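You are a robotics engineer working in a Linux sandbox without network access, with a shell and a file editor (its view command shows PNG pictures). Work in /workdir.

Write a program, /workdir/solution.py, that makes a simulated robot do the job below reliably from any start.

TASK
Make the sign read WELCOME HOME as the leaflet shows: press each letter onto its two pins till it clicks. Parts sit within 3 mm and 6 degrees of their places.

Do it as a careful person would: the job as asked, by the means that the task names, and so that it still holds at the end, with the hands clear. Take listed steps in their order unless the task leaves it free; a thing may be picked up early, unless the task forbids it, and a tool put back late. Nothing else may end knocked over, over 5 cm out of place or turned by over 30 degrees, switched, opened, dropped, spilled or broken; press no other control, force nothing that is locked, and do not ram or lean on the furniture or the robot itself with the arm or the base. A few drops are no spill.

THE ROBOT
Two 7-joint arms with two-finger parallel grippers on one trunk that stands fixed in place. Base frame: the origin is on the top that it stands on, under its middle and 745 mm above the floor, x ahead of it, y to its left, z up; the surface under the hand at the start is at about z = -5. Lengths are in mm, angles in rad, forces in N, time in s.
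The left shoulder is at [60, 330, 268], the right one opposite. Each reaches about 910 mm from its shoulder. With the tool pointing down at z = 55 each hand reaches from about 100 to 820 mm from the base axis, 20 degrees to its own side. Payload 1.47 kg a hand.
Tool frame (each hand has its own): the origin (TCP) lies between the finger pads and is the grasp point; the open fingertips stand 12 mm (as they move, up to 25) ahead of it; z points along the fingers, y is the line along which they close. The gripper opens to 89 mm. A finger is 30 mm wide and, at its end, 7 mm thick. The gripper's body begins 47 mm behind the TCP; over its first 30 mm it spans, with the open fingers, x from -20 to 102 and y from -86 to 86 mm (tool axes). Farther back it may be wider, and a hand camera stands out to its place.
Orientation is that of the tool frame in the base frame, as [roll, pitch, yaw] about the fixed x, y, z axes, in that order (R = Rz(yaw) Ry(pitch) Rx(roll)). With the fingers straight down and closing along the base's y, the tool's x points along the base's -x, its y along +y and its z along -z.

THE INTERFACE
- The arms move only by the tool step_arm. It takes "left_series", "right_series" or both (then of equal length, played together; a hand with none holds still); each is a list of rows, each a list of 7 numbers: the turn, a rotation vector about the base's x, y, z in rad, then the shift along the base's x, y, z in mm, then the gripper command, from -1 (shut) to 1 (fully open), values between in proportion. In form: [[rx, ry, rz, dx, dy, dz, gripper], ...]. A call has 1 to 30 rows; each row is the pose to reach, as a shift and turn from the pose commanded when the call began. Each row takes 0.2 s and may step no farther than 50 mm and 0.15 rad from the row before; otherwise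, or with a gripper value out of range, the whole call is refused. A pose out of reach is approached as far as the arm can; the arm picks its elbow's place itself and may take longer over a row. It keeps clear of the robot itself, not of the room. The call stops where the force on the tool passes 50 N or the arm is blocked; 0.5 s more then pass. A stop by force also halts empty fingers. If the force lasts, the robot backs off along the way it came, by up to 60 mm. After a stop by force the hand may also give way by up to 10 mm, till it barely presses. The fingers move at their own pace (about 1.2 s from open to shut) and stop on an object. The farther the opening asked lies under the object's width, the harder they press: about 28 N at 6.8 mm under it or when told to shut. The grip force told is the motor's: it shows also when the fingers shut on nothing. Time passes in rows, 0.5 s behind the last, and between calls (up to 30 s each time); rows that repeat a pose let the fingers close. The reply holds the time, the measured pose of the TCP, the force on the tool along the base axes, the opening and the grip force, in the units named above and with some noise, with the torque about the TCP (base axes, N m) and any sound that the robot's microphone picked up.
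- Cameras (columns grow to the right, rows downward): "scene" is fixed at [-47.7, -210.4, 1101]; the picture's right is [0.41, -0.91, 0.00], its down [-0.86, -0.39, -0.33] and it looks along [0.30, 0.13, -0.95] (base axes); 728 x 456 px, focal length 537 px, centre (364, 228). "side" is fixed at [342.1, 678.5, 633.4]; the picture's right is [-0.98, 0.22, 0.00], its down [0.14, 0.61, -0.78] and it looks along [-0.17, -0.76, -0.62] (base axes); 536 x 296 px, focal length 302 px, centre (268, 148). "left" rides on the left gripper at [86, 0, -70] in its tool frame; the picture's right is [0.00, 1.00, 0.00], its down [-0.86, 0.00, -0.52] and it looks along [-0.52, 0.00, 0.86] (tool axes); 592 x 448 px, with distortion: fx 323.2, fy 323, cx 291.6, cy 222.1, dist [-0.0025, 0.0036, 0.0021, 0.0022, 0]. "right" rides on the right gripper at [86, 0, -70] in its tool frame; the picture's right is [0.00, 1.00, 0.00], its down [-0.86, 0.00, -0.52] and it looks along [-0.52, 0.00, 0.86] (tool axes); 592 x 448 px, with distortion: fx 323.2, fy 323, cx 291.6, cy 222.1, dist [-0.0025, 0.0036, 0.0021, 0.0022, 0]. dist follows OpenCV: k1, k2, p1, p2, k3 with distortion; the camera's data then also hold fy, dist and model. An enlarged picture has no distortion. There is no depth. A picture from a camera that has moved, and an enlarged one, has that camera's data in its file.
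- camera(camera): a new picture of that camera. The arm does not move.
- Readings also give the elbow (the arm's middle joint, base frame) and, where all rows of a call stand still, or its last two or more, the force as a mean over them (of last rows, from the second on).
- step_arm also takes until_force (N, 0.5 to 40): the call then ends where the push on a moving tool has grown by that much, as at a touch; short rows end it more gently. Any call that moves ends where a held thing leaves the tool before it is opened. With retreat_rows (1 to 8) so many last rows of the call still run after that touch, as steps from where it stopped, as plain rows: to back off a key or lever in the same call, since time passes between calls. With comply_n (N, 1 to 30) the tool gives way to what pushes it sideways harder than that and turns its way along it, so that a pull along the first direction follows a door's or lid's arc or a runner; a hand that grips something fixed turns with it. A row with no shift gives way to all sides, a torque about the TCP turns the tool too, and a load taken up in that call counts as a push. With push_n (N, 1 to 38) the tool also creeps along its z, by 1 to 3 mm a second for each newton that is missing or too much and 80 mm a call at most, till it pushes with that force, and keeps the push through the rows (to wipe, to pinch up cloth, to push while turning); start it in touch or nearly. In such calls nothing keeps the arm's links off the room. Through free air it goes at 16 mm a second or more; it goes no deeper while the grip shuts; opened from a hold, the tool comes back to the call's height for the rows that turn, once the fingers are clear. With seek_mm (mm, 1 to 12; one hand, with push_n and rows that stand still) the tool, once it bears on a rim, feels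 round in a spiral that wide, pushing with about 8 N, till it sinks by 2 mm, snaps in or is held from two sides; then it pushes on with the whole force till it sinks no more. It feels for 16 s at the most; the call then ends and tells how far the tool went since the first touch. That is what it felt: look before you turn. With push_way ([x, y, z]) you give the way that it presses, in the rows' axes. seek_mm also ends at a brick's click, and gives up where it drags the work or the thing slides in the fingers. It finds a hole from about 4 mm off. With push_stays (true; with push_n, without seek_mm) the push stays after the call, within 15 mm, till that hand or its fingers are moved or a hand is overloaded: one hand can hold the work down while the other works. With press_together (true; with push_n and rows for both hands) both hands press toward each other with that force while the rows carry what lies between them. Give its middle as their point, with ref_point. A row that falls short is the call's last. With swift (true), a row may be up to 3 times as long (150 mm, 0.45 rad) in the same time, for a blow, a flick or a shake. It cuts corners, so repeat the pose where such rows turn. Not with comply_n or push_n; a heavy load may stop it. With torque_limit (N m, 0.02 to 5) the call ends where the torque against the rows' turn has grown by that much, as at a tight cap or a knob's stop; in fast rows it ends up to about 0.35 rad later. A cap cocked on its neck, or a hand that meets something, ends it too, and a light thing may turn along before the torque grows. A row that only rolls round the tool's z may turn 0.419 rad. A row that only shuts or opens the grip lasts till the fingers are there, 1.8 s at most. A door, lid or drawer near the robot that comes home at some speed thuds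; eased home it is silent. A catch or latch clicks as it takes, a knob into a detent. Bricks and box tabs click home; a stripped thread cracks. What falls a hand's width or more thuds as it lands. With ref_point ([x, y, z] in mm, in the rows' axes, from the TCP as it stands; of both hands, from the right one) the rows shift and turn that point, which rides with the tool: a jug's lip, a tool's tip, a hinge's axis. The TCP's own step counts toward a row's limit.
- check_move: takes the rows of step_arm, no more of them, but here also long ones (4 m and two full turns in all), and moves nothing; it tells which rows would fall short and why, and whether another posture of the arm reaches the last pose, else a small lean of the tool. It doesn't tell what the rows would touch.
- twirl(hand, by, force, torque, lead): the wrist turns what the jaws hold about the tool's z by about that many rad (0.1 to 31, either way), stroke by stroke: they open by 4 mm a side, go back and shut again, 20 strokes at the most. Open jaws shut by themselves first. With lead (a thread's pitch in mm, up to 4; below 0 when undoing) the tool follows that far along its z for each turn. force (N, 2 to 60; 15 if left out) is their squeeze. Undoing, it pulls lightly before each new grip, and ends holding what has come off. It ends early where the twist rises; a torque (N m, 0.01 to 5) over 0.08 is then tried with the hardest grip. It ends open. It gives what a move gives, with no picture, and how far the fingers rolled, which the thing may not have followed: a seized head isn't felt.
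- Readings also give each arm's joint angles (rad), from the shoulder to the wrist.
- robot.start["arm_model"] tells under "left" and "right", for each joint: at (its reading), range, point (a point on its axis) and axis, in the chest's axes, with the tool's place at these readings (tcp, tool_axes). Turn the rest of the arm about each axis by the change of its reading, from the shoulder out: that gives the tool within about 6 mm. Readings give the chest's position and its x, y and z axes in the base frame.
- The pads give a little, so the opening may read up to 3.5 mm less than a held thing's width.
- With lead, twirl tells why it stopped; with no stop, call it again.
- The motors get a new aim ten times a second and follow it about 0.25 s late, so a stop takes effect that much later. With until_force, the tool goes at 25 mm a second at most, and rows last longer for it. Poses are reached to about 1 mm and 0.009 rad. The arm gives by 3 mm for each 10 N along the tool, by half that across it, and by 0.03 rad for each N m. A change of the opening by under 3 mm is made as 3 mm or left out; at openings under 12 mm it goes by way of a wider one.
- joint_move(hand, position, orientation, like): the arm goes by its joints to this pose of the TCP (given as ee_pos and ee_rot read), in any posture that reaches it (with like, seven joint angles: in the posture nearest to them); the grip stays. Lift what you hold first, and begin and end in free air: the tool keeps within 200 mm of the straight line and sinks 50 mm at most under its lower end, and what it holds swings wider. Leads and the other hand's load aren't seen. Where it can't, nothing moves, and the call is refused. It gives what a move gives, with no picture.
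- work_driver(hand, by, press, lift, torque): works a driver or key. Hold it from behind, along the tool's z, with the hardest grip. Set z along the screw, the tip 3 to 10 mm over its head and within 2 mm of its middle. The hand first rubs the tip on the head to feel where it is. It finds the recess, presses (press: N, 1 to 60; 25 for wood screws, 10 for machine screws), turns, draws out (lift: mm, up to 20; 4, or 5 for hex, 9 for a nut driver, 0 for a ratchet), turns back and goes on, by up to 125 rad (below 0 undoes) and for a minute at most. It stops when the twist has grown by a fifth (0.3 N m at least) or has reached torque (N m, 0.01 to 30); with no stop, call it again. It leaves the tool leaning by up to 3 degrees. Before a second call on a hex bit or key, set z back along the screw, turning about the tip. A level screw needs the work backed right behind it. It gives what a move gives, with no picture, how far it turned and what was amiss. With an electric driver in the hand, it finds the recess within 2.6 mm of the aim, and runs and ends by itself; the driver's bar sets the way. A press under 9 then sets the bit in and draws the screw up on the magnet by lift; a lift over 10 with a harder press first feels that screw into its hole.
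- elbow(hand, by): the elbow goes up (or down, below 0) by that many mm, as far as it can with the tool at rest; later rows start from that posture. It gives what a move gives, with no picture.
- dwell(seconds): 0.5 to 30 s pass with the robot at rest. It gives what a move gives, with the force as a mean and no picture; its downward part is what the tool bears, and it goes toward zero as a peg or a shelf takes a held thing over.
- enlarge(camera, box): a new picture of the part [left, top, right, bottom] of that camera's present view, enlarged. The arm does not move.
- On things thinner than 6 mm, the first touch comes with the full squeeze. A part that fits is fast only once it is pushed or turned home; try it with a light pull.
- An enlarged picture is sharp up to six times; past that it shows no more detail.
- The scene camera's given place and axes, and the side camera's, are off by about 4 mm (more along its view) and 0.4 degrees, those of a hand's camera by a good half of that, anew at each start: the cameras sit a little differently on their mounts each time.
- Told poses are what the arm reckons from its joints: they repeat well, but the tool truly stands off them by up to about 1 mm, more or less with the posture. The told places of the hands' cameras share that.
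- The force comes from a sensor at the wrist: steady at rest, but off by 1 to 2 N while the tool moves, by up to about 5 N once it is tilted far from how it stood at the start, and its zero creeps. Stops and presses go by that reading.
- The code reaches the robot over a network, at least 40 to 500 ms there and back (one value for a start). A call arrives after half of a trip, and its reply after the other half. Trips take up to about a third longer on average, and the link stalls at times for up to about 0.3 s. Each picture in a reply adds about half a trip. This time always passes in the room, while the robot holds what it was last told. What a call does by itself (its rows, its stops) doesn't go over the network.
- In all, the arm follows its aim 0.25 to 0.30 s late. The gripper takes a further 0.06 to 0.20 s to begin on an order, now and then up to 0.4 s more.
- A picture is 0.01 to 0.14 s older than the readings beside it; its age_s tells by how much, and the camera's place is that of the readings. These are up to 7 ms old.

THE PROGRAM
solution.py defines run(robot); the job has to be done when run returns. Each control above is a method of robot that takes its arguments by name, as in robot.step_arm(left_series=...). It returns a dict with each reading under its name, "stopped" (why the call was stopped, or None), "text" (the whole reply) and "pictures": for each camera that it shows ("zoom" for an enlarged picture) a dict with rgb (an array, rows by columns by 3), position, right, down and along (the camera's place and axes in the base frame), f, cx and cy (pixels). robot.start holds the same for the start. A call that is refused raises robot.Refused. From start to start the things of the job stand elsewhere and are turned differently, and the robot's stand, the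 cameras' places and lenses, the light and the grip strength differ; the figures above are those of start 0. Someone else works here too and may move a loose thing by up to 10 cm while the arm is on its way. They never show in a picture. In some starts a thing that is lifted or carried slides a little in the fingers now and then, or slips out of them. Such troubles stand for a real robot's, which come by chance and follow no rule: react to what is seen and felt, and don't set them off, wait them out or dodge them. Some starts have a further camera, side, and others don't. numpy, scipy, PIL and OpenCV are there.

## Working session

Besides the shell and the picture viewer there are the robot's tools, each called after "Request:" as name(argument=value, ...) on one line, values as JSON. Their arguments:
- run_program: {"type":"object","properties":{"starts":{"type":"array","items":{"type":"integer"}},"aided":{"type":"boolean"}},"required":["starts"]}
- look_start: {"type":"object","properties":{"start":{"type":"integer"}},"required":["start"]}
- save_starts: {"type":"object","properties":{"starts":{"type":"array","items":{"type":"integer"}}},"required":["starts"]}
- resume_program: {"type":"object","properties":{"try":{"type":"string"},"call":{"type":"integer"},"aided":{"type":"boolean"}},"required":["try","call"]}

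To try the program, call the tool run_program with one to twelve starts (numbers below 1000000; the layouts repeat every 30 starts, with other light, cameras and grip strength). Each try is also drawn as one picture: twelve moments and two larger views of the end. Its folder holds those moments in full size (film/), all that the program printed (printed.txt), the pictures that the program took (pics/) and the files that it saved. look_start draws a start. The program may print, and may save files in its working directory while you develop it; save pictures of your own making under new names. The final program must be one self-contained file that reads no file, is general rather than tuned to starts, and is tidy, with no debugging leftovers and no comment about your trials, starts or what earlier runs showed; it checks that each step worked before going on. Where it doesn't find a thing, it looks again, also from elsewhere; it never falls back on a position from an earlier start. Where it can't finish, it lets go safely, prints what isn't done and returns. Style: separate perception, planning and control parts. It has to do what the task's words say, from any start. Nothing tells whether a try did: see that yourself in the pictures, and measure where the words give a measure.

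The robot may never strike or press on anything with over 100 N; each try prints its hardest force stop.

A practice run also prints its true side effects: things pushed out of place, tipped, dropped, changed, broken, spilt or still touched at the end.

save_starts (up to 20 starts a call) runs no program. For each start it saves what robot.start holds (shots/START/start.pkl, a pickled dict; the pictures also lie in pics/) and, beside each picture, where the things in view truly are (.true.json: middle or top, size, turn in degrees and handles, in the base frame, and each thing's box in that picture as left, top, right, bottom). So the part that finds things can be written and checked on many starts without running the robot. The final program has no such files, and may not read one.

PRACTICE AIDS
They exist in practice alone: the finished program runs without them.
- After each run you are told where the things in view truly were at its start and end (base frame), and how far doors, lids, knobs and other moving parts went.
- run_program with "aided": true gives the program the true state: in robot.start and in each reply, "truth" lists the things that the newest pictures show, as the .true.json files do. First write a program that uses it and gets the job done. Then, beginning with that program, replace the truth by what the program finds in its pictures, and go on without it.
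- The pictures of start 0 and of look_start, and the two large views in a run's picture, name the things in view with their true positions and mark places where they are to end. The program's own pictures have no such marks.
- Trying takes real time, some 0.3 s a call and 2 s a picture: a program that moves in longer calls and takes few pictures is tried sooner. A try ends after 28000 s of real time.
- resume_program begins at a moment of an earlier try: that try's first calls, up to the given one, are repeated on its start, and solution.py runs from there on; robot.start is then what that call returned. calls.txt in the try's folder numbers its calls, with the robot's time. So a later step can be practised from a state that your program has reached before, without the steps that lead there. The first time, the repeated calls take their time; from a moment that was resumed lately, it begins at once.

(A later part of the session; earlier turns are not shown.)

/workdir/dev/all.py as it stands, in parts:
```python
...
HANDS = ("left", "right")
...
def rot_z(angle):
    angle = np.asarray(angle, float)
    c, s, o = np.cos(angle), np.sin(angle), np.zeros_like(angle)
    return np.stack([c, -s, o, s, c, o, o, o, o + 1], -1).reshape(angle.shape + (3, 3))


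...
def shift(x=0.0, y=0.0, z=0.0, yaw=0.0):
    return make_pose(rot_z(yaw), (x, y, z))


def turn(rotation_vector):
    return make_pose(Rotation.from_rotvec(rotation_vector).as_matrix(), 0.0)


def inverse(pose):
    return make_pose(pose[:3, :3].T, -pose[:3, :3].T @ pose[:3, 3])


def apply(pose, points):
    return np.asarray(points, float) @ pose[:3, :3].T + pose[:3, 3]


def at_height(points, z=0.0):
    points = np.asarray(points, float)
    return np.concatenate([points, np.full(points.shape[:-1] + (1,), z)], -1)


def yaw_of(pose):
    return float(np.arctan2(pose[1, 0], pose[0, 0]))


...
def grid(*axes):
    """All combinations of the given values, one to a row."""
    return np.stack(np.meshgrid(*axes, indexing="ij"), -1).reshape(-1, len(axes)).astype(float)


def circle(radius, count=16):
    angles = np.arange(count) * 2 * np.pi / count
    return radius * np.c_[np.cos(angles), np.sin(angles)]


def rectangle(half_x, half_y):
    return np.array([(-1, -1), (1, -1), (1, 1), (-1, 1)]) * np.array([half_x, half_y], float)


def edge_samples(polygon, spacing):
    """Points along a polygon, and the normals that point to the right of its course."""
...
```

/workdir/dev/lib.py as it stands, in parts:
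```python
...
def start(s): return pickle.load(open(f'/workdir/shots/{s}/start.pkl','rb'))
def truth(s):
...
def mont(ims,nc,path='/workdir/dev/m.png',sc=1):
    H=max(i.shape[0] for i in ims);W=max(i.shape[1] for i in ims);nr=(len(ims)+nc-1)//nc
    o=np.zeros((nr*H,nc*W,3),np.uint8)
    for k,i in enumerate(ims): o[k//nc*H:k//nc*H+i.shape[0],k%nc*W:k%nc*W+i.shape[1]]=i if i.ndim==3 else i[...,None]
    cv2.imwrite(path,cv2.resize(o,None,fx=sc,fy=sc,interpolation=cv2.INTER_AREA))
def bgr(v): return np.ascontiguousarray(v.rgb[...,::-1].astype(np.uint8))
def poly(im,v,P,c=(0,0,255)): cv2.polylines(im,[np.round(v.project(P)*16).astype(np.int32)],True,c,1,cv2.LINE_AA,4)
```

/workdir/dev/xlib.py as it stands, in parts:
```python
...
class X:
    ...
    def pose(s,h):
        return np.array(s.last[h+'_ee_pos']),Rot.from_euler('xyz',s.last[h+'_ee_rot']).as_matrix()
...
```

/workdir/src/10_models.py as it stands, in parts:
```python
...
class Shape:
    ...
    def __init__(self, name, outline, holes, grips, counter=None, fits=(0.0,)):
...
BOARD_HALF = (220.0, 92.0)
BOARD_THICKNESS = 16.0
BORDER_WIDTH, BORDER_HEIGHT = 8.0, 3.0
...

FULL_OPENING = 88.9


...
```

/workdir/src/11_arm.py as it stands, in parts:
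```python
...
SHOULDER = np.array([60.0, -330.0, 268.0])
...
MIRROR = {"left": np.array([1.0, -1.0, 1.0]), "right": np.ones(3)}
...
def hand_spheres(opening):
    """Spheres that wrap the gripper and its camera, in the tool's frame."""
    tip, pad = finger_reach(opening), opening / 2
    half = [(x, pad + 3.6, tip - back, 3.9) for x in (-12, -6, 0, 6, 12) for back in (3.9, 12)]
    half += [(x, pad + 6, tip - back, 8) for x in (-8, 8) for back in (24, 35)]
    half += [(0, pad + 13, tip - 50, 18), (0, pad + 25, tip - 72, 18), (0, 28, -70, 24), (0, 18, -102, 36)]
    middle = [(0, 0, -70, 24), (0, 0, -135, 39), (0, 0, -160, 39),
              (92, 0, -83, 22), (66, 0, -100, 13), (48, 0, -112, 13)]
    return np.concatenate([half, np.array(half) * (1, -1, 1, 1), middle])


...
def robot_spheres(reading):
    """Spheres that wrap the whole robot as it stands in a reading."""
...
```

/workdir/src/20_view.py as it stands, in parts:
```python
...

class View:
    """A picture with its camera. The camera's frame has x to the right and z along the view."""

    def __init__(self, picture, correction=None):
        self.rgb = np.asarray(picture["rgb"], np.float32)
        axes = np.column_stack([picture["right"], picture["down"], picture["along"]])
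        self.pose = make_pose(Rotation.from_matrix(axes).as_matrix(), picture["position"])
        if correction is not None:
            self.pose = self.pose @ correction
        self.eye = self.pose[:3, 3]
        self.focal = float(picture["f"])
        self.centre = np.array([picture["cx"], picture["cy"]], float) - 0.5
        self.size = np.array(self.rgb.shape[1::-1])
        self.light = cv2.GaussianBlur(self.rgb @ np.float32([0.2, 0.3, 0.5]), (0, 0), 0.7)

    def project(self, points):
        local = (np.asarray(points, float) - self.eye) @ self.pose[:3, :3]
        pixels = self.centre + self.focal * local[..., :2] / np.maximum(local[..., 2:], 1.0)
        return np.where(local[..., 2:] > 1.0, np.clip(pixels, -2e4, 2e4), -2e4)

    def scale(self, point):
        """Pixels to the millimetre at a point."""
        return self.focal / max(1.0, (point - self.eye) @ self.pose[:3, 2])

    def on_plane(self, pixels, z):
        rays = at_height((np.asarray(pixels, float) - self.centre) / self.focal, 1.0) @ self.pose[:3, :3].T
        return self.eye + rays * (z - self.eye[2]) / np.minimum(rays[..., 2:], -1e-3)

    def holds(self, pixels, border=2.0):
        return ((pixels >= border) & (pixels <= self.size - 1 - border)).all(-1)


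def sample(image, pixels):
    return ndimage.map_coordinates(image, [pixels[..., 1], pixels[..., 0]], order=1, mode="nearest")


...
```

View /workdir/dev/m.png

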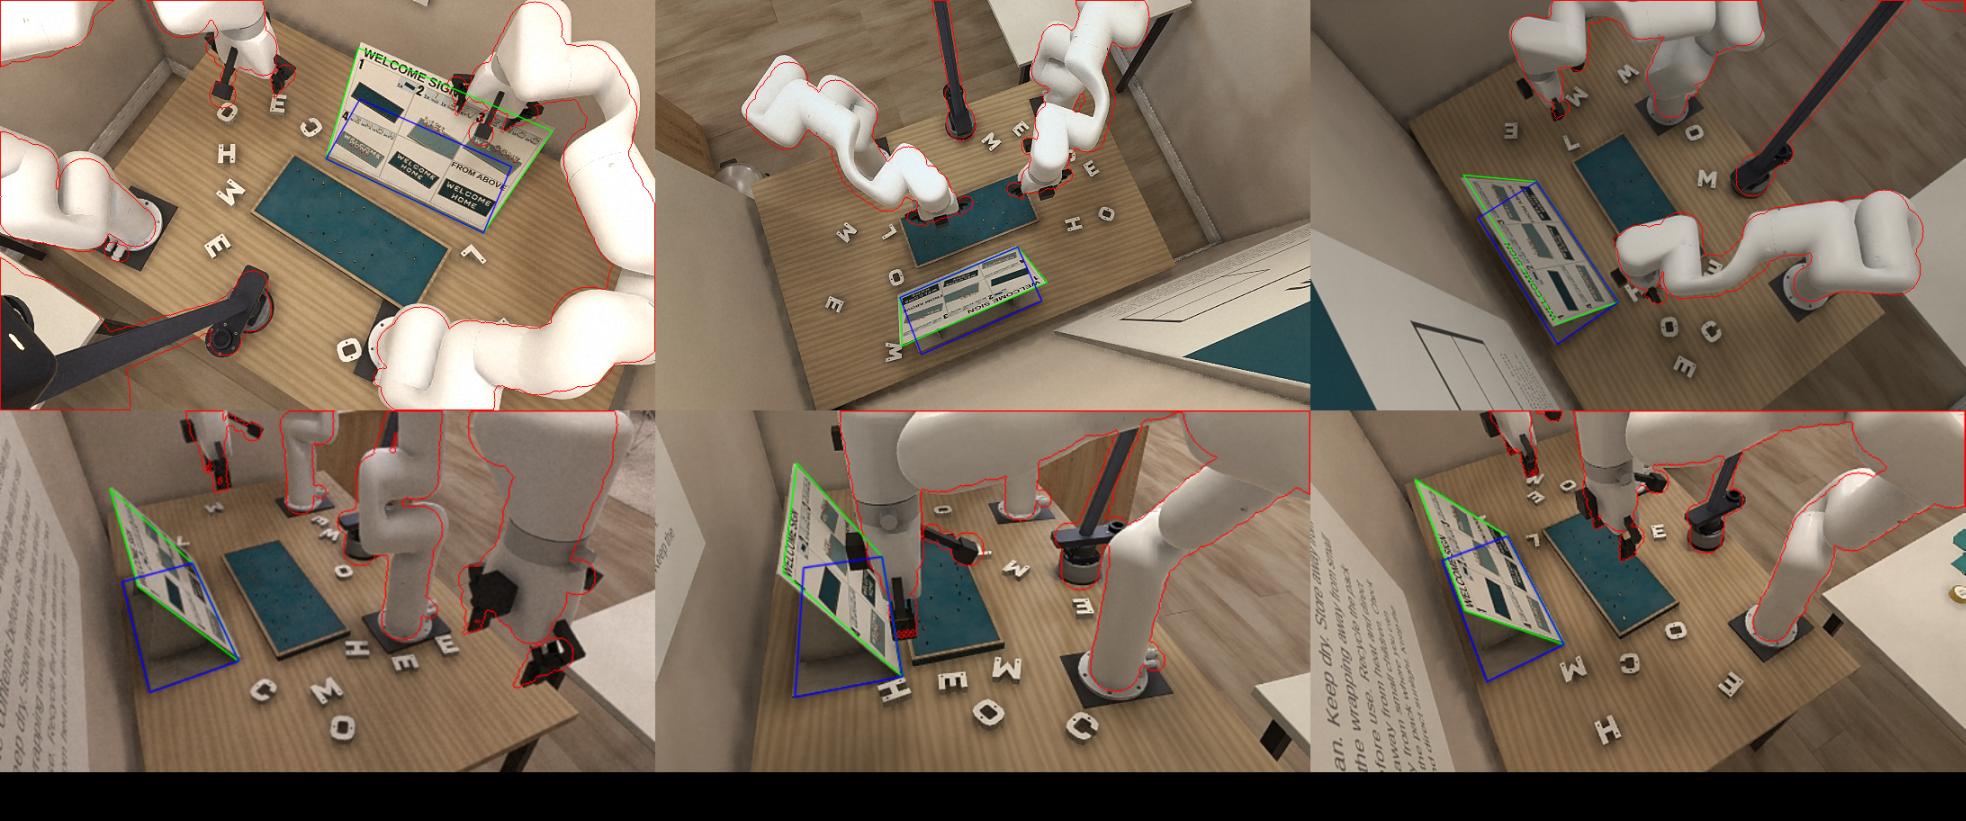

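```bash
cd /workdir; python3 - <<'E'
import re
s=open('src/10_models.py').read()
s=s.replace('''FULL_OPENING = 88.9
''','''# The leaflet leans back over its foot; its frame lies in the foot's middle, with y to the back.
LEAFLET_HALF = (210.0, 96.5)
LEAFLET_LEAN, LEAFLET_LENGTH = np.radians(60), 305.0
SHEET = shift(y=-LEAFLET_HALF[1]) @ turn((LEAFLET_LEAN, 0, 0)) @ shift(y=LEAFLET_LENGTH / 2)

# The table's frame lies in the middle of its top, with x to the right and y to the back.
TABLE_HALF = (625.0, 400.0)
WALL_GAPS = {(1, 0): 10.0, (0, 1): 10.0, (-1, 0): 350.0}
TABLE_LEVEL = -5.0

FULL_OPENING = 88.9
''')
open('src/10_models.py','w').write(s)
s=open('src/20_view.py').read()
s=s.replace("def __init__(self, picture, correction=None):","def __init__(self, picture, spheres=(), correction=None):")
s=s.replace('''(0, 0), 0.7)

    def project''','''(0, 0), 0.7)
        self.hidden = np.zeros(self.rgb.shape[:2], np.uint8)
        for sphere in spheres:
            if (sphere[:3] - self.eye) @ self.pose[:3, 2] > sphere[3] + 15:
                self.hide(sphere[:3] + BALL * (sphere[3] + 0.006 * np.linalg.norm(sphere[:3] - self.eye)))

    def hide(self, corners):
        """Marks what lies behind a convex body as unseen."""
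        cv2.fillConvexPoly(self.hidden, cv2.convexHull(self.project(corners).round().astype(np.int32)), 1)

    def shows(self, points, border=2.0):
        pixels = self.project(points)
        return self.holds(pixels, border) & (sample(self.hidden, pixels) == 0)

    def tone(self, weights):
        """A weighted sum of the channels' logarithms; NaN where the view is hidden."""
        tone = np.log(cv2.GaussianBlur(self.rgb, (0, 0), 0.8) + 6) @ np.float32(weights)
        return np.where(self.hidden > 0, np.nan, tone)

    def project''')
s=s.replace('''class View:''','''BALL = np.concatenate([at_height(circle(np.cos(a), 12), np.sin(a)) for a in np.linspace(-1.3, 1.3, 7)])
WARMTH, COOLNESS, PALENESS = (1, 0, -1), (-1, 0, 1), (-1, 0, 2)


class View:''')
open('src/20_view.py','w').write(s)
s=open('src/11_arm.py').read()
s=s.replace('''(0, 28, -70, 24), (0, 18, -102, 36)]''','''(0, 28, -70, 24), (0, 18, -102, 36),
             (0, 40, -165, 14)]''')
open('src/11_arm.py','w').write(s)
E
cat > src/21_scene.py <<'E'
def contrast(views, tones, inner, outer, places, full):
    """For each (x, y, yaw), how well the inner points outdo the outer ones in tone.

    A pair counts as 1 at most, which it reaches where the tones differ by `full` in each view.
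    """
    scores = np.zeros(len(places))
    for yaw in np.unique(places[:, 2]):
        chosen = places[:, 2] == yaw
        points = at_height(places[chosen, :2])[:, None] + np.r_[inner, outer] @ rot_z(yaw).T
        total = seen = 0.0
        for view, tone in zip(views, tones):
            pixels = np.clip(view.project(points) + 1.5, 0, view.size + 1).astype(int)
            values = tone[pixels[..., 1], pixels[..., 0]]
            gain = np.clip((values[:, :len(inner)] - values[:, len(inner):]) / full, -1, 1)
            total, seen = total + np.nan_to_num(gain), seen + np.isfinite(gain)
        scores[chosen] = (total / (seen + 0.5)).mean(1)
    return scores


def find_rectangle(views, weights, full, plane, half, places, step):
    """The (x, y, yaw) near the given ones at which a rectangle in `plane` stands out best."""
    tones = [np.pad(view.tone(weights), 1, constant_values=np.nan) for view in views]
    points, normals = edge_samples(rectangle(*half), sum(half) / 14)
    nearby = grid(*[np.arange(-2, 3)] * 3) * (0.5, 0.5, 0.5 / max(half))
    while True:
        gap = max(0.75 * step, 4.0)
        inner, outer = (apply(plane, at_height(points + side * gap * normals)) for side in (-1, 1))
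        scores = contrast(views, tones, inner, outer, places, full)
        if step < 3:
            return places[scores.argmax()], float(scores.max())
        best = places[np.argsort(-scores)[:12]]
        places, step = np.unique((best[:, None] + step * nearby).reshape(-1, 3).round(6), axis=0), step / 2


def find_table(views):
    places = grid(np.arange(100, 460, 32), np.arange(-480, 481, 32), np.radians(np.arange(-150, -29, 3)))
    feet = np.array([SHOULDER * MIRROR[hand] for hand in HANDS])
    feet = (feet - at_height(places[:, None, :2])) @ rot_z(places[:, 2])
    places = places[(np.abs(feet[..., :2]) < TABLE_HALF).all((1, 2))]
    (x, y, yaw), score = find_rectangle(views, WARMTH, 0.15, shift(z=TABLE_LEVEL), TABLE_HALF, places, 32)
    return shift(x, y, TABLE_LEVEL, yaw), score


def places_on(table, step, yaws):
    spots = apply(table, at_height(grid(np.arange(-420, 421, step), np.arange(-320, 321, step))))
    return np.concatenate([at_height(spots[:, :2], yaw_of(table) + yaw) for yaw in yaws])


def find_leaflet(views, table):
    places = places_on(table, 20, np.radians(np.arange(-30, 31, 5)))
    plane = shift(z=table[2, 3]) @ SHEET
    half = (LEAFLET_HALF[0], LEAFLET_LENGTH / 2)
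    (x, y, yaw), score = find_rectangle(views, PALENESS, 0.5, plane, half, places, 20)
    return shift(x, y, table[2, 3], yaw), score


def find_board(views, table):
    """The board's pose but for half a turn, from the outline of its teal face."""
    places = places_on(table, 24, np.radians(np.arange(-90, 90, 6)))
    level = table[2, 3] + BOARD_THICKNESS
    half = np.subtract(BOARD_HALF, BORDER_WIDTH)
    (x, y, yaw), score = find_rectangle(views, COOLNESS, 0.9, shift(z=level + 1), half, places, 24)
    return shift(x, y, level, yaw), score


E
cat > dev/t2.py <<'E'
from lib import *
o=[]
def err(a,b,m=360): return np.r_[a[:2,3]-b[:2,3],(np.degrees(yaw_of(a)-yaw_of(b))+m/2)%m-m/2]
for s in range(30):
    d=start(s);S=robot_spheres(d);V=[View(p,S) for c,p in d['pictures'].items() if c!=sys.argv[1]];t=truth(s)
    t0=time.time();T,a=find_table(V);L,b=find_leaflet(V,T);B,c=find_board(V,T)
    print(s,'T',err(T,np.eye(4)),round(a,2),'L',err(L,t['leaflet']),round(b,2),'B',err(B,t['board'],180),round(c,2),round(time.time()-t0,1),'inT',err(inverse(T)@t['leaflet'],np.eye(4)),np.abs(apply(inverse(T),[p[:3,3] for n,p in t['letters']])).max(0)[:2])
    v=V[0];im=bgr(v);poly(im,v,apply(T,at_height(rectangle(*TABLE_HALF))));poly(im,v,apply(T,at_height(rectangle(*TABLE_HALF))*1.003));o.append(cv2.resize(im,(400,250),interpolation=cv2.INTER_AREA))
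mont(o,5)
E
cd dev; python3 t2.py side
```

```text
0 T [ 272.  -188.   -95.7] 0.13 L [ 5.91  0.15 -1.11] 0.59 B [5.11 1.62 0.14] 0.67 1.1 inT [  4.72 224.58   2.7 ] [472.43 255.74]
1 T [326.   180.   -88.65] 0.21 L [ 0.89  0.1  -0.79] 0.4 B [-1.92  0.86  0.78] 0.65 1.2 inT [ 12.64 281.78  -0.35] [445.8  245.17]
2 T [338.   -98.   -84.37] 0.28 L [-6.31 -2.06 -1.37] 0.5 B [-0.35  1.42  0.85] 0.54 1.2 inT [ 58.18 243.46   1.37] [492.23 314.39]
3 T [296.   -40.   -96.18] 0.15 L [3.64 2.38 0.13] 0.38 B [3.56 3.62 0.06] 0.7 1.2 inT [ -5.35 262.95   4.18] [498.48 245.79]
4 T [344.  -92.  -89.7] 0.17 L [-2.11  0.97  0.66] 0.4 B [-3.94 -2.04  0.03] 0.53 1.1 inT [-16.55 277.09   0.7 ] [486.87 245.41]
5 T [ 336.   -120.    -96.12] 0.27 L [ 6.77 -1.72  0.02] 0.74 B [ 2.99 -1.19  0.02] 0.69 1.1 inT [ 14.3  270.06   1.12] [510.22 165.19]
6 T [ 330.   -168.    -84.67] 0.29 L [-2.13 -2.33 -1.94] 0.56 B [-3.81 -4.4   1.52] 0.44 1.0 inT [  2.22 282.01  -0.33] [494.66 295.4 ]
7 T [270.    74.   -89.57] 0.28 L [ 1.49 -2.88 -0.98] 0.6 B [ 1.23 -0.88 -0.62] 0.62 1.0 inT [  7.12 280.95   2.57] [483.57 257.3 ]
8 T [310.   -90.   -97.28] 0.14 L [-0.83  3.33  0.67] 0.6 B [-1.43  0.41 -0.5 ] 0.65 1.0 inT [ 46.62 274.12   2.28] [458.59 206.22]
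9 T [ 302.  -130.   -45.3] 0.23 L [ 1.31  3.88 -0.98] 0.45 B [ 0.19  4.67 -1.54] 0.52 1.1 inT [ 14.19 261.71   0.3 ] [460.97 299.32]
10 T [308.    64.   -82.97] 0.19 L [-0.67 -2.56  0.35] 0.66 B [ 0.29 -3.27  0.14] 0.7 1.0 inT [132.76 283.88  -1.03] [425.17 303.34]
11 T [ 296.   -262.    -96.07] 0.32 L [9.04 2.02 0.39] 0.47 B [ 7.85  3.14 -0.88] 0.61 1.0 inT [  8.58 269.42   0.07] [471.67 255.13]
12 T [ 342.   -190.    -84.43] 0.25 L [ 0.83 -4.37 -0.02] 0.63 B [ 1.48 -2.56  0.38] 0.56 0.9 inT [ -6.53 262.87   3.43] [418.96 257.86]
13 T [232.   -28.   -88.03] 0.19 L [ 3.65  2.1  -0.49] 0.75 B [ 2.61 -0.61 -0.44] 0.72 1.1 inT [ -0.8  268.19   0.03] [457.45 275.43]
14 T [ 344.  -108.   -88.9] 0.23 L [ 6.83  0.38 -0.81] 0.76 B [ 6.74  2.39 -0.33] 0.53 1.1 inT [ 25.2  270.57  -0.1 ] [422.77 297.9 ]
15 T [ 354.   -192.    -85.35] 0.18 L [2.01 2.32 0.42] 0.56 B [-0.45  5.81 -0.24] 0.68 1.1 inT [ -3.64 288.24  -0.65] [420.56 293.11]
16 T [330.   -66.   -87.48] 0.22 L [-11.27  -0.71  -0.71] 0.56 B [-12.44   3.11  -0.86] 0.33 1.1 inT [ -5.65 281.52   0.48] [487.4  322.76]
17 T [326.    10.   -89.27] 0.16 L [ 2.98 -1.17 -1.09] 0.4 B [-4.35 -7.1   0.22] 0.6 1.1 inT [ -3.45 277.07  -0.73] [391.29 220.59]
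18 T [322.    20.   -86.52] 0.19 L [ 4.06 -2.92 -0.42] 0.57 B [ 2.2  -0.51 -0.6 ] 0.7 1.1 inT [-15.79 234.39  -0.48] [424.95 267.96]
19 T [336.   -86.   -87.37] 0.18 L [-7.33  2.05  0.18] 0.59 B [-6.07  2.72  0.23] 0.61 1.0 inT [ 21.46 227.25  -0.63] [477.36 325.43]
20 T [296.   -98.   -92.08] 0.25 L [ 0.86  2.85 -0.45] 0.55 B [-1.2  -0.11 -0.57] 0.67 1.0 inT [ 23.34 266.02   4.08] [461.02 234.47]
21 T [ 306.   -120.    -92.45] 0.22 L [-0.11 -1.45 -1.13] 0.66 B [ 1.32 -3.64  0.06] 0.73 1.0 inT [ 11.27 274.73   0.45] [471.14 266.85]
22 T [100.   -66.   -92.38] 0.15 L [-277.19   56.35    2.89] 0.28 B [ 5.82 -2.68 -0.14] 0.57 1.1 inT [ 37.28 498.98  -0.62] [466.67 458.05]
23 T [312.  -14.  -88.1] 0.14 L [1.36 2.12 0.72] 0.61 B [-0.41  0.52 -0.02] 0.73 1.1 inT [ -5.17 266.32   1.1 ] [491.47 277.97]
24 T [272.   -54.   -86.27] 0.22 L [ 5.95 -1.57  0.51] 0.69 B [ 2.86 -7.44  0.25] 0.71 1.2 inT [ -8.3  272.12  -0.73] [440.91 264.25]
25 T [314.   -90.   -87.73] 0.16 L [ 5.36 -2.39 -0.  ] 0.56 B [ 5.04 -5.65 -0.11] 0.69 1.1 inT [ 44.69 269.44   2.73] [449.49 288.17]
26 T [ 326. -122.  -96.] 0.22 L [ 4.06  3.62 -0.09] 0.75 B [ 2.79  5.9  -0.24] 0.49 1.2 inT [-21.21 278.31   1.  ] [469.96 193.72]
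27 T [ 354.   -156.    -84.37] 0.22 L [ 3.65 -0.01  0.27] 0.71 B [ 3.69 -2.97 -0.12] 0.62 1.2 inT [ -7.84 277.11  -1.63] [462.01 231.65]
28 T [304.   -18.   -93.37] 0.15 L [3.05 0.73 0.18] 0.47 B [1.21 2.73 0.25] 0.72 1.2 inT [  5.17 269.77  -0.63] [506.71 313.99]
29 T [340.   -46.   -84.73] 0.26 L [2.98 1.12 0.17] 0.61 B [ 0.14  3.32 -0.  ] 0.72 1.2 inT [-10.78 286.2    0.73] [524.76 168.41]
```

View /workdir/dev/m.png

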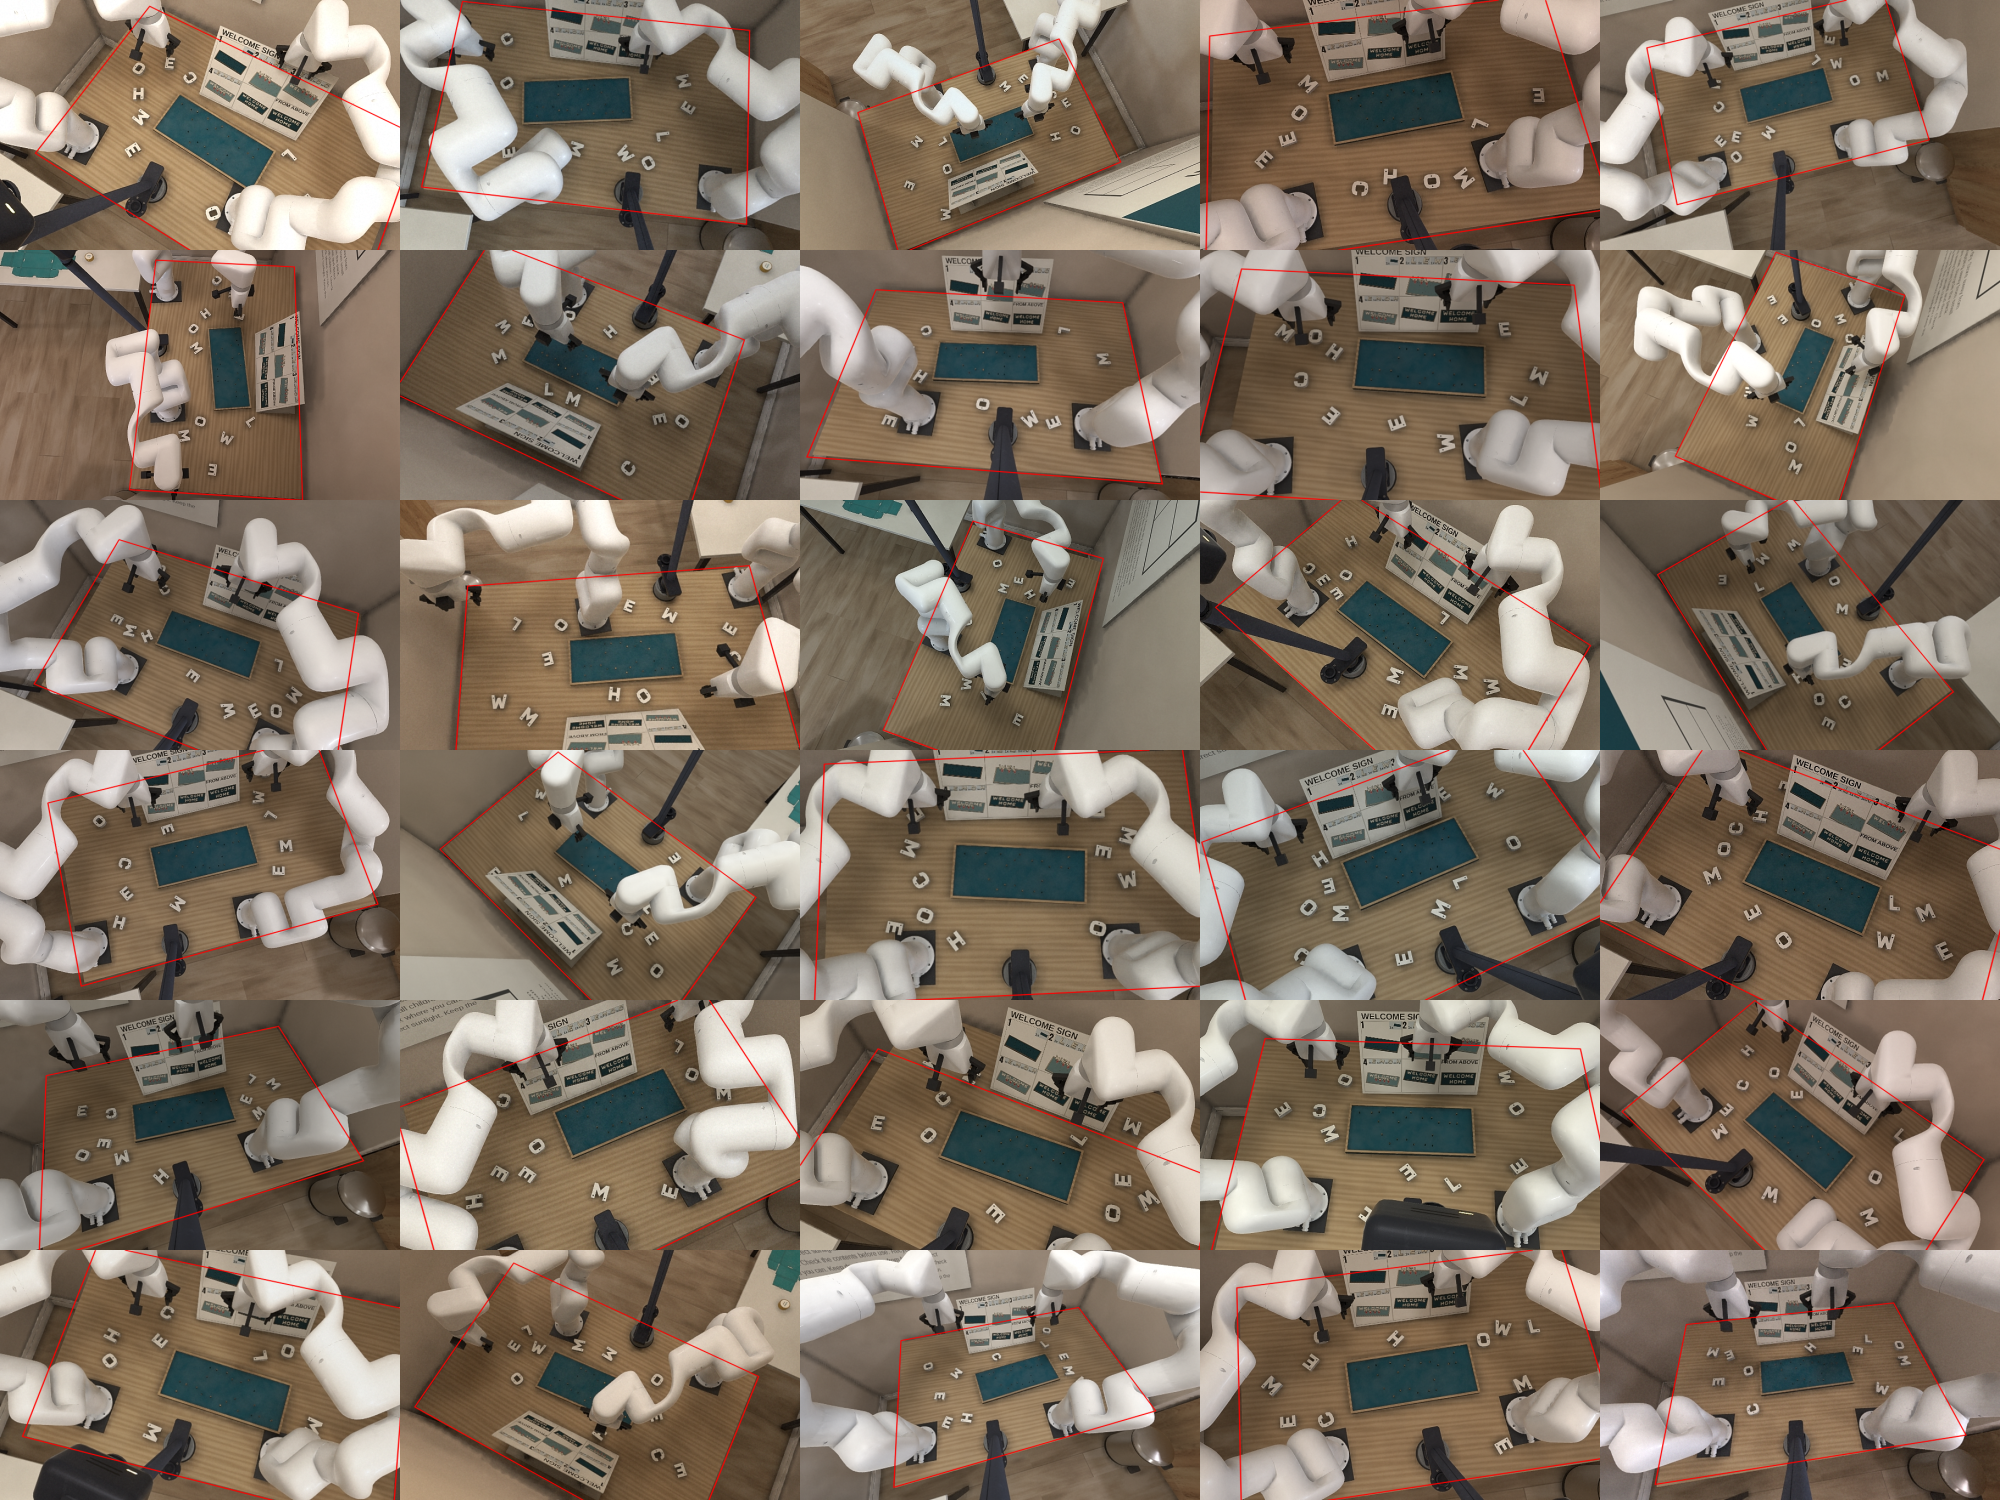

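```bash
cd /workdir; ls; ls src dev runs; cat src/00_head.py src/10_models.py
```

```text
dev
pics
runs
shots
solution.py
src
start0
dev:
all.py
ba.py
ba2.py
carve.py
fing.py
kin0.py
lib.py
m.png
m2.png
m3.png
mont.py
ov0.png
ov18.png
ov27.png
ov9.png
overview.py
rect_letters.py
room.py
shapes.py
t1.py
t2.py
views.pkl
xlib.py

runs:
003_start0
004_start22
005_start22

src:
00_head.py
10_models.py
11_arm.py
20_view.py
21_scene.py
"""Makes the sign read WELCOME HOME by pressing each letter onto its two pins.

Parts of this file:
  geometry    poses and convex solids
  models      the letters, the board, the leaflet, the table and the arms
  perception  finds those things in pictures
  planning    postures, grips and collision-free routes
  control     the arms' moves, picking and pressing
  task        the leaflet's steps, with their checks and recoveries

Lengths are in mm, angles in rad, forces in N. Poses are 4 x 4 matrices in the base frame.
"""
import itertools
from dataclasses import dataclass

import cv2
import numpy as np
from scipy import ndimage, optimize
from scipy.spatial.transform import Rotation

HANDS = ("left", "right")


# ======================================================================================
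# Geometry
# ======================================================================================

def rot_z(angle):
    angle = np.asarray(angle, float)
    c, s, o = np.cos(angle), np.sin(angle), np.zeros_like(angle)
    return np.stack([c, -s, o, s, c, o, o, o, o + 1], -1).reshape(angle.shape + (3, 3))


def rot_y(angle):
    angle = np.asarray(angle, float)
    c, s, o = np.cos(angle), np.sin(angle), np.zeros_like(angle)
    return np.stack([c, o, s, o, o + 1, o, -s, o, c], -1).reshape(angle.shape + (3, 3))


def make_pose(axes, place):
    pose = np.eye(4)
    pose[:3, :3], pose[:3, 3] = axes, place
    return pose


def shift(x=0.0, y=0.0, z=0.0, yaw=0.0):
    return make_pose(rot_z(yaw), (x, y, z))


def turn(rotation_vector):
    return make_pose(Rotation.from_rotvec(rotation_vector).as_matrix(), 0.0)


def inverse(pose):
    return make_pose(pose[:3, :3].T, -pose[:3, :3].T @ pose[:3, 3])


def apply(pose, points):
    return np.asarray(points, float) @ pose[:3, :3].T + pose[:3, 3]


def at_height(points, z=0.0):
    points = np.asarray(points, float)
    return np.concatenate([points, np.full(points.shape[:-1] + (1,), z)], -1)


def yaw_of(pose):
    return float(np.arctan2(pose[1, 0], pose[0, 0]))


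def tilt_of(pose):
    """Angle between the pose's z axis and the vertical, whichever way up it is."""
    return float(np.arccos(min(1.0, abs(pose[2, 2]))))


def turn_between(start, end):
    return Rotation.from_matrix(end[:3, :3] @ start[:3, :3].T).as_rotvec()


def apart(a, b):
    """Level distance between two poses."""
    return float(np.linalg.norm(a[:2, 3] - b[:2, 3]))


def grid(*axes):
    """All combinations of the given values, one to a row."""
    return np.stack(np.meshgrid(*axes, indexing="ij"), -1).reshape(-1, len(axes)).astype(float)


def circle(radius, count=16):
    angles = np.arange(count) * 2 * np.pi / count
    return radius * np.c_[np.cos(angles), np.sin(angles)]


def rectangle(half_x, half_y):
    return np.array([(-1, -1), (1, -1), (1, 1), (-1, 1)]) * np.array([half_x, half_y], float)


def edge_samples(polygon, spacing):
    """Points along a polygon, and the normals that point to the right of its course."""
    points, normals = [], []
    for a, b in zip(polygon, np.roll(polygon, -1, 0)):
        length = np.linalg.norm(b - a)
        count = int(round(length / spacing))
        points += [a + (b - a) * (i + 1) / (count + 1) for i in range(count)]
        normals += [np.array([b[1] - a[1], a[0] - b[0]]) / length] * count
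    return np.array(points), np.array(normals)


def solid(pose, faces):
    """A convex solid as rows (normal, offset), from such rows in the pose's own frame."""
    faces = np.array(faces, float)
    normals = faces[:, :3] @ pose[:3, :3].T
    return np.c_[normals, faces[:, 3] + normals @ pose[:3, 3]]


def box(pose, half_size):
    return solid(pose, np.c_[np.r_[np.eye(3), -np.eye(3)], np.tile(half_size, 2)])


def distance_to(body, points):
    beyond = points @ body[:, :3].T - body[:, 3]
    return np.sqrt((np.maximum(beyond, 0) ** 2).sum(-1)) + np.minimum(beyond.max(-1), 0)


# ======================================================================================
# Models
# ======================================================================================

LETTER_THICKNESS = 16.0
LETTER_HEIGHT = 49.4
HOLE_RADIUS = 2.5


@dataclass(frozen=True)
class Grip:
    """Where the pads meet a letter, in the letter's frame."""
    x: float
    y: float
    across: bool
    width: float
    cost: float = 0.0


class Shape:
    """A letter. Its frame lies in the middle of its upper face, with x along the text."""

    def __init__(self, name, outline, holes, grips, counter=None, fits=(0.0,)):
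        self.name = name
        self.outline = np.array(outline, float)
        self.counter = None if counter is None else np.array(counter, float)
        self.holes = np.array(holes, float)
        self.grips = grips
        self.fits = fits
        self.half = np.abs(self.outline).max(0)

    def rims(self, spacing, holes=True):
        """Points on the edges of the upper face, with normals that point off the wood."""
        parts = [edge_samples(self.outline, spacing)]
        if self.counter is not None:
            parts.append(edge_samples(self.counter[::-1], spacing))
        if holes:
            ring = circle(1.0, int(20 / spacing))
            parts += [(hole + HOLE_RADIUS * ring, -ring) for hole in self.holes]
        return tuple(at_height(np.concatenate(part)) for part in zip(*parts))

    def covers(self, point):
        """How far a point lies inside the upper face; below zero outside of it."""
        point = (float(point[0]), float(point[1]))
        depth = cv2.pointPolygonTest(self.outline.astype(np.float32), point, True)
        if self.counter is not None:
            depth = min(depth, -cv2.pointPolygonTest(self.counter.astype(np.float32), point, True))
        return min(depth, np.linalg.norm(self.holes - point, axis=1).min() - HOLE_RADIUS)

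    def body(self, pose):
        return box(pose @ shift(z=-LETTER_THICKNESS / 2), (*self.half, LETTER_THICKNESS / 2))


def mirrored(points, sign):
    """An outline that goes on as its own mirror image."""
    return list(points) + [(x * sign[0], y * sign[1]) for x, y in points[::-1]]


def letter_shapes():
    top, tall = LETTER_HEIGHT / 2, LETTER_HEIGHT
    sideways, downward = (-1, 1), (1, -1)
    outer = [(21.7, 10.8), (17.6, 20.6), (7.8, top)]
    inner = [(10.55, 10.0), (9.4, 12.8), (6.6, 14.0)]
    shapes = [
        Shape("W", mirrored([(0, -5.0), (7.5, -top), (19.3, -top), (28.65, top), (17.9, top),
                             (12.35, -7.0), (4.85, 13.75)], sideways),
              [(-21.25, 13.85), (21.25, 13.85)],
              [Grip(0, -5.5, False, 38.5), Grip(-18.6, 0, False, tall, 2.0),
               Grip(18.6, 0, False, tall, 2.0), Grip(0, 16, True, 57.3, 6.0)]),
        Shape("E", mirrored([(12.75, 4.9), (-6.4, 4.9), (-6.4, 14.25), (17.7, 14.25), (17.7, top),
                             (-17.7, top)], downward),
              [(-12.0, -18.25), (-12.0, 18.25)],
              [Grip(-4, 0, False, tall), Grip(0, 14, True, 35.4, 4.0), Grip(0, -14, True, 35.4, 4.0)]),
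        Shape("L", [(-16.7, -top), (16.7, -top), (16.7, -13.75), (-5.4, -13.75), (-5.4, top),
                    (-16.7, top)],
              [(-11.0, 17.8), (10.0, -19.2)],
              [Grip(-5, 0, False, tall), Grip(0, -14, True, 33.4, 4.0)]),
        Shape("C", mirrored(mirrored(inner, sideways)[::-1] + [(10.55, 7.0), (21.7, 7.0)]
                            + mirrored(outer, sideways), downward),
              [(-16.0, 0.0), (0.0, 19.3)],
              [Grip(-2, 0, False, tall), Grip(0, 0, True, 43.4, 4.0)]),
        Shape("O", mirrored(mirrored(outer, sideways), downward),
              [(-16.0, 0.0), (16.0, 0.0)],
              [Grip(0, 0, False, tall), Grip(0, 0, True, 43.4, 4.0)],
              counter=mirrored(mirrored(inner, sideways), downward), fits=(0.0, np.pi)),
        Shape("M", mirrored([(0, -14.6), (13.35, 4.95), (13.35, -top), (top, -top), (top, top),
                             (13.45, top), (0, 3.85)], sideways),
              [(-19.0, -16.85), (19.0, -16.85)],
              [Grip(0, 0, False, tall), Grip(0, -8, True, tall, 4.0)]),
        Shape("H", mirrored(mirrored([(19.7, top), (8.55, top), (8.55, 5.4)], sideways), downward),
              [(-14.0, 15.85), (14.0, -15.85)],
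              [Grip(0, 0, False, tall), Grip(0, 0, True, 39.4, 4.0)], fits=(0.0, np.pi)),
    ]
    return {shape.name: shape for shape in shapes}


SHAPES = letter_shapes()

# The board's frame lies in the middle of its teal face, with x along the text.
BOARD_HALF = (220.0, 92.0)
BOARD_THICKNESS = 16.0
BORDER_WIDTH, BORDER_HEIGHT = 8.0, 3.0
PIN_HEIGHT = 10.0
PIN_HULL = np.concatenate([at_height(circle(r), z) for r, z in ((2.2, 0), (2.2, 7.2), (1.45, PIN_HEIGHT))])
ROW_OFFSET, LETTER_GAP = 41.4, 13.0


@dataclass(eq=False)
class Slot:
    """A letter's place on the board."""
    shape: Shape
    pose: np.ndarray
    pins: np.ndarray


def board_slots():
    slots = []
    for word, y in (("WELCOME", ROW_OFFSET), ("HOME", -ROW_OFFSET)):
        shapes = [SHAPES[name] for name in word]
        x = -sum(shape.half[0] for shape in shapes) - LETTER_GAP * (len(word) - 1) / 2
        for shape in shapes:
            x += shape.half[0]
            slots.append(Slot(shape, shift(x, y, LETTER_THICKNESS), at_height(shape.holes + (x, y))))
            x += shape.half[0] + LETTER_GAP
    return slots


SLOTS = board_slots()

# The leaflet leans back over its foot; its frame lies in the foot's middle, with y to the back.
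LEAFLET_HALF = (210.0, 96.5)
LEAFLET_LEAN, LEAFLET_LENGTH = np.radians(60), 305.0
SHEET = shift(y=-LEAFLET_HALF[1]) @ turn((LEAFLET_LEAN, 0, 0)) @ shift(y=LEAFLET_LENGTH / 2)

# The table's frame lies in the middle of its top, with x to the right and y to the back.
TABLE_HALF = (625.0, 400.0)
WALL_GAPS = {(1, 0): 10.0, (0, 1): 10.0, (-1, 0): 350.0}
TABLE_LEVEL = -5.0

FULL_OPENING = 88.9


def finger_reach(opening):
    """How far the fingertips stand ahead of the TCP; they swing on links 55 mm long."""
    return 25.3 - 55.0 + np.sqrt(55.0 ** 2 - (opening / 2 - 9.0) ** 2)
```

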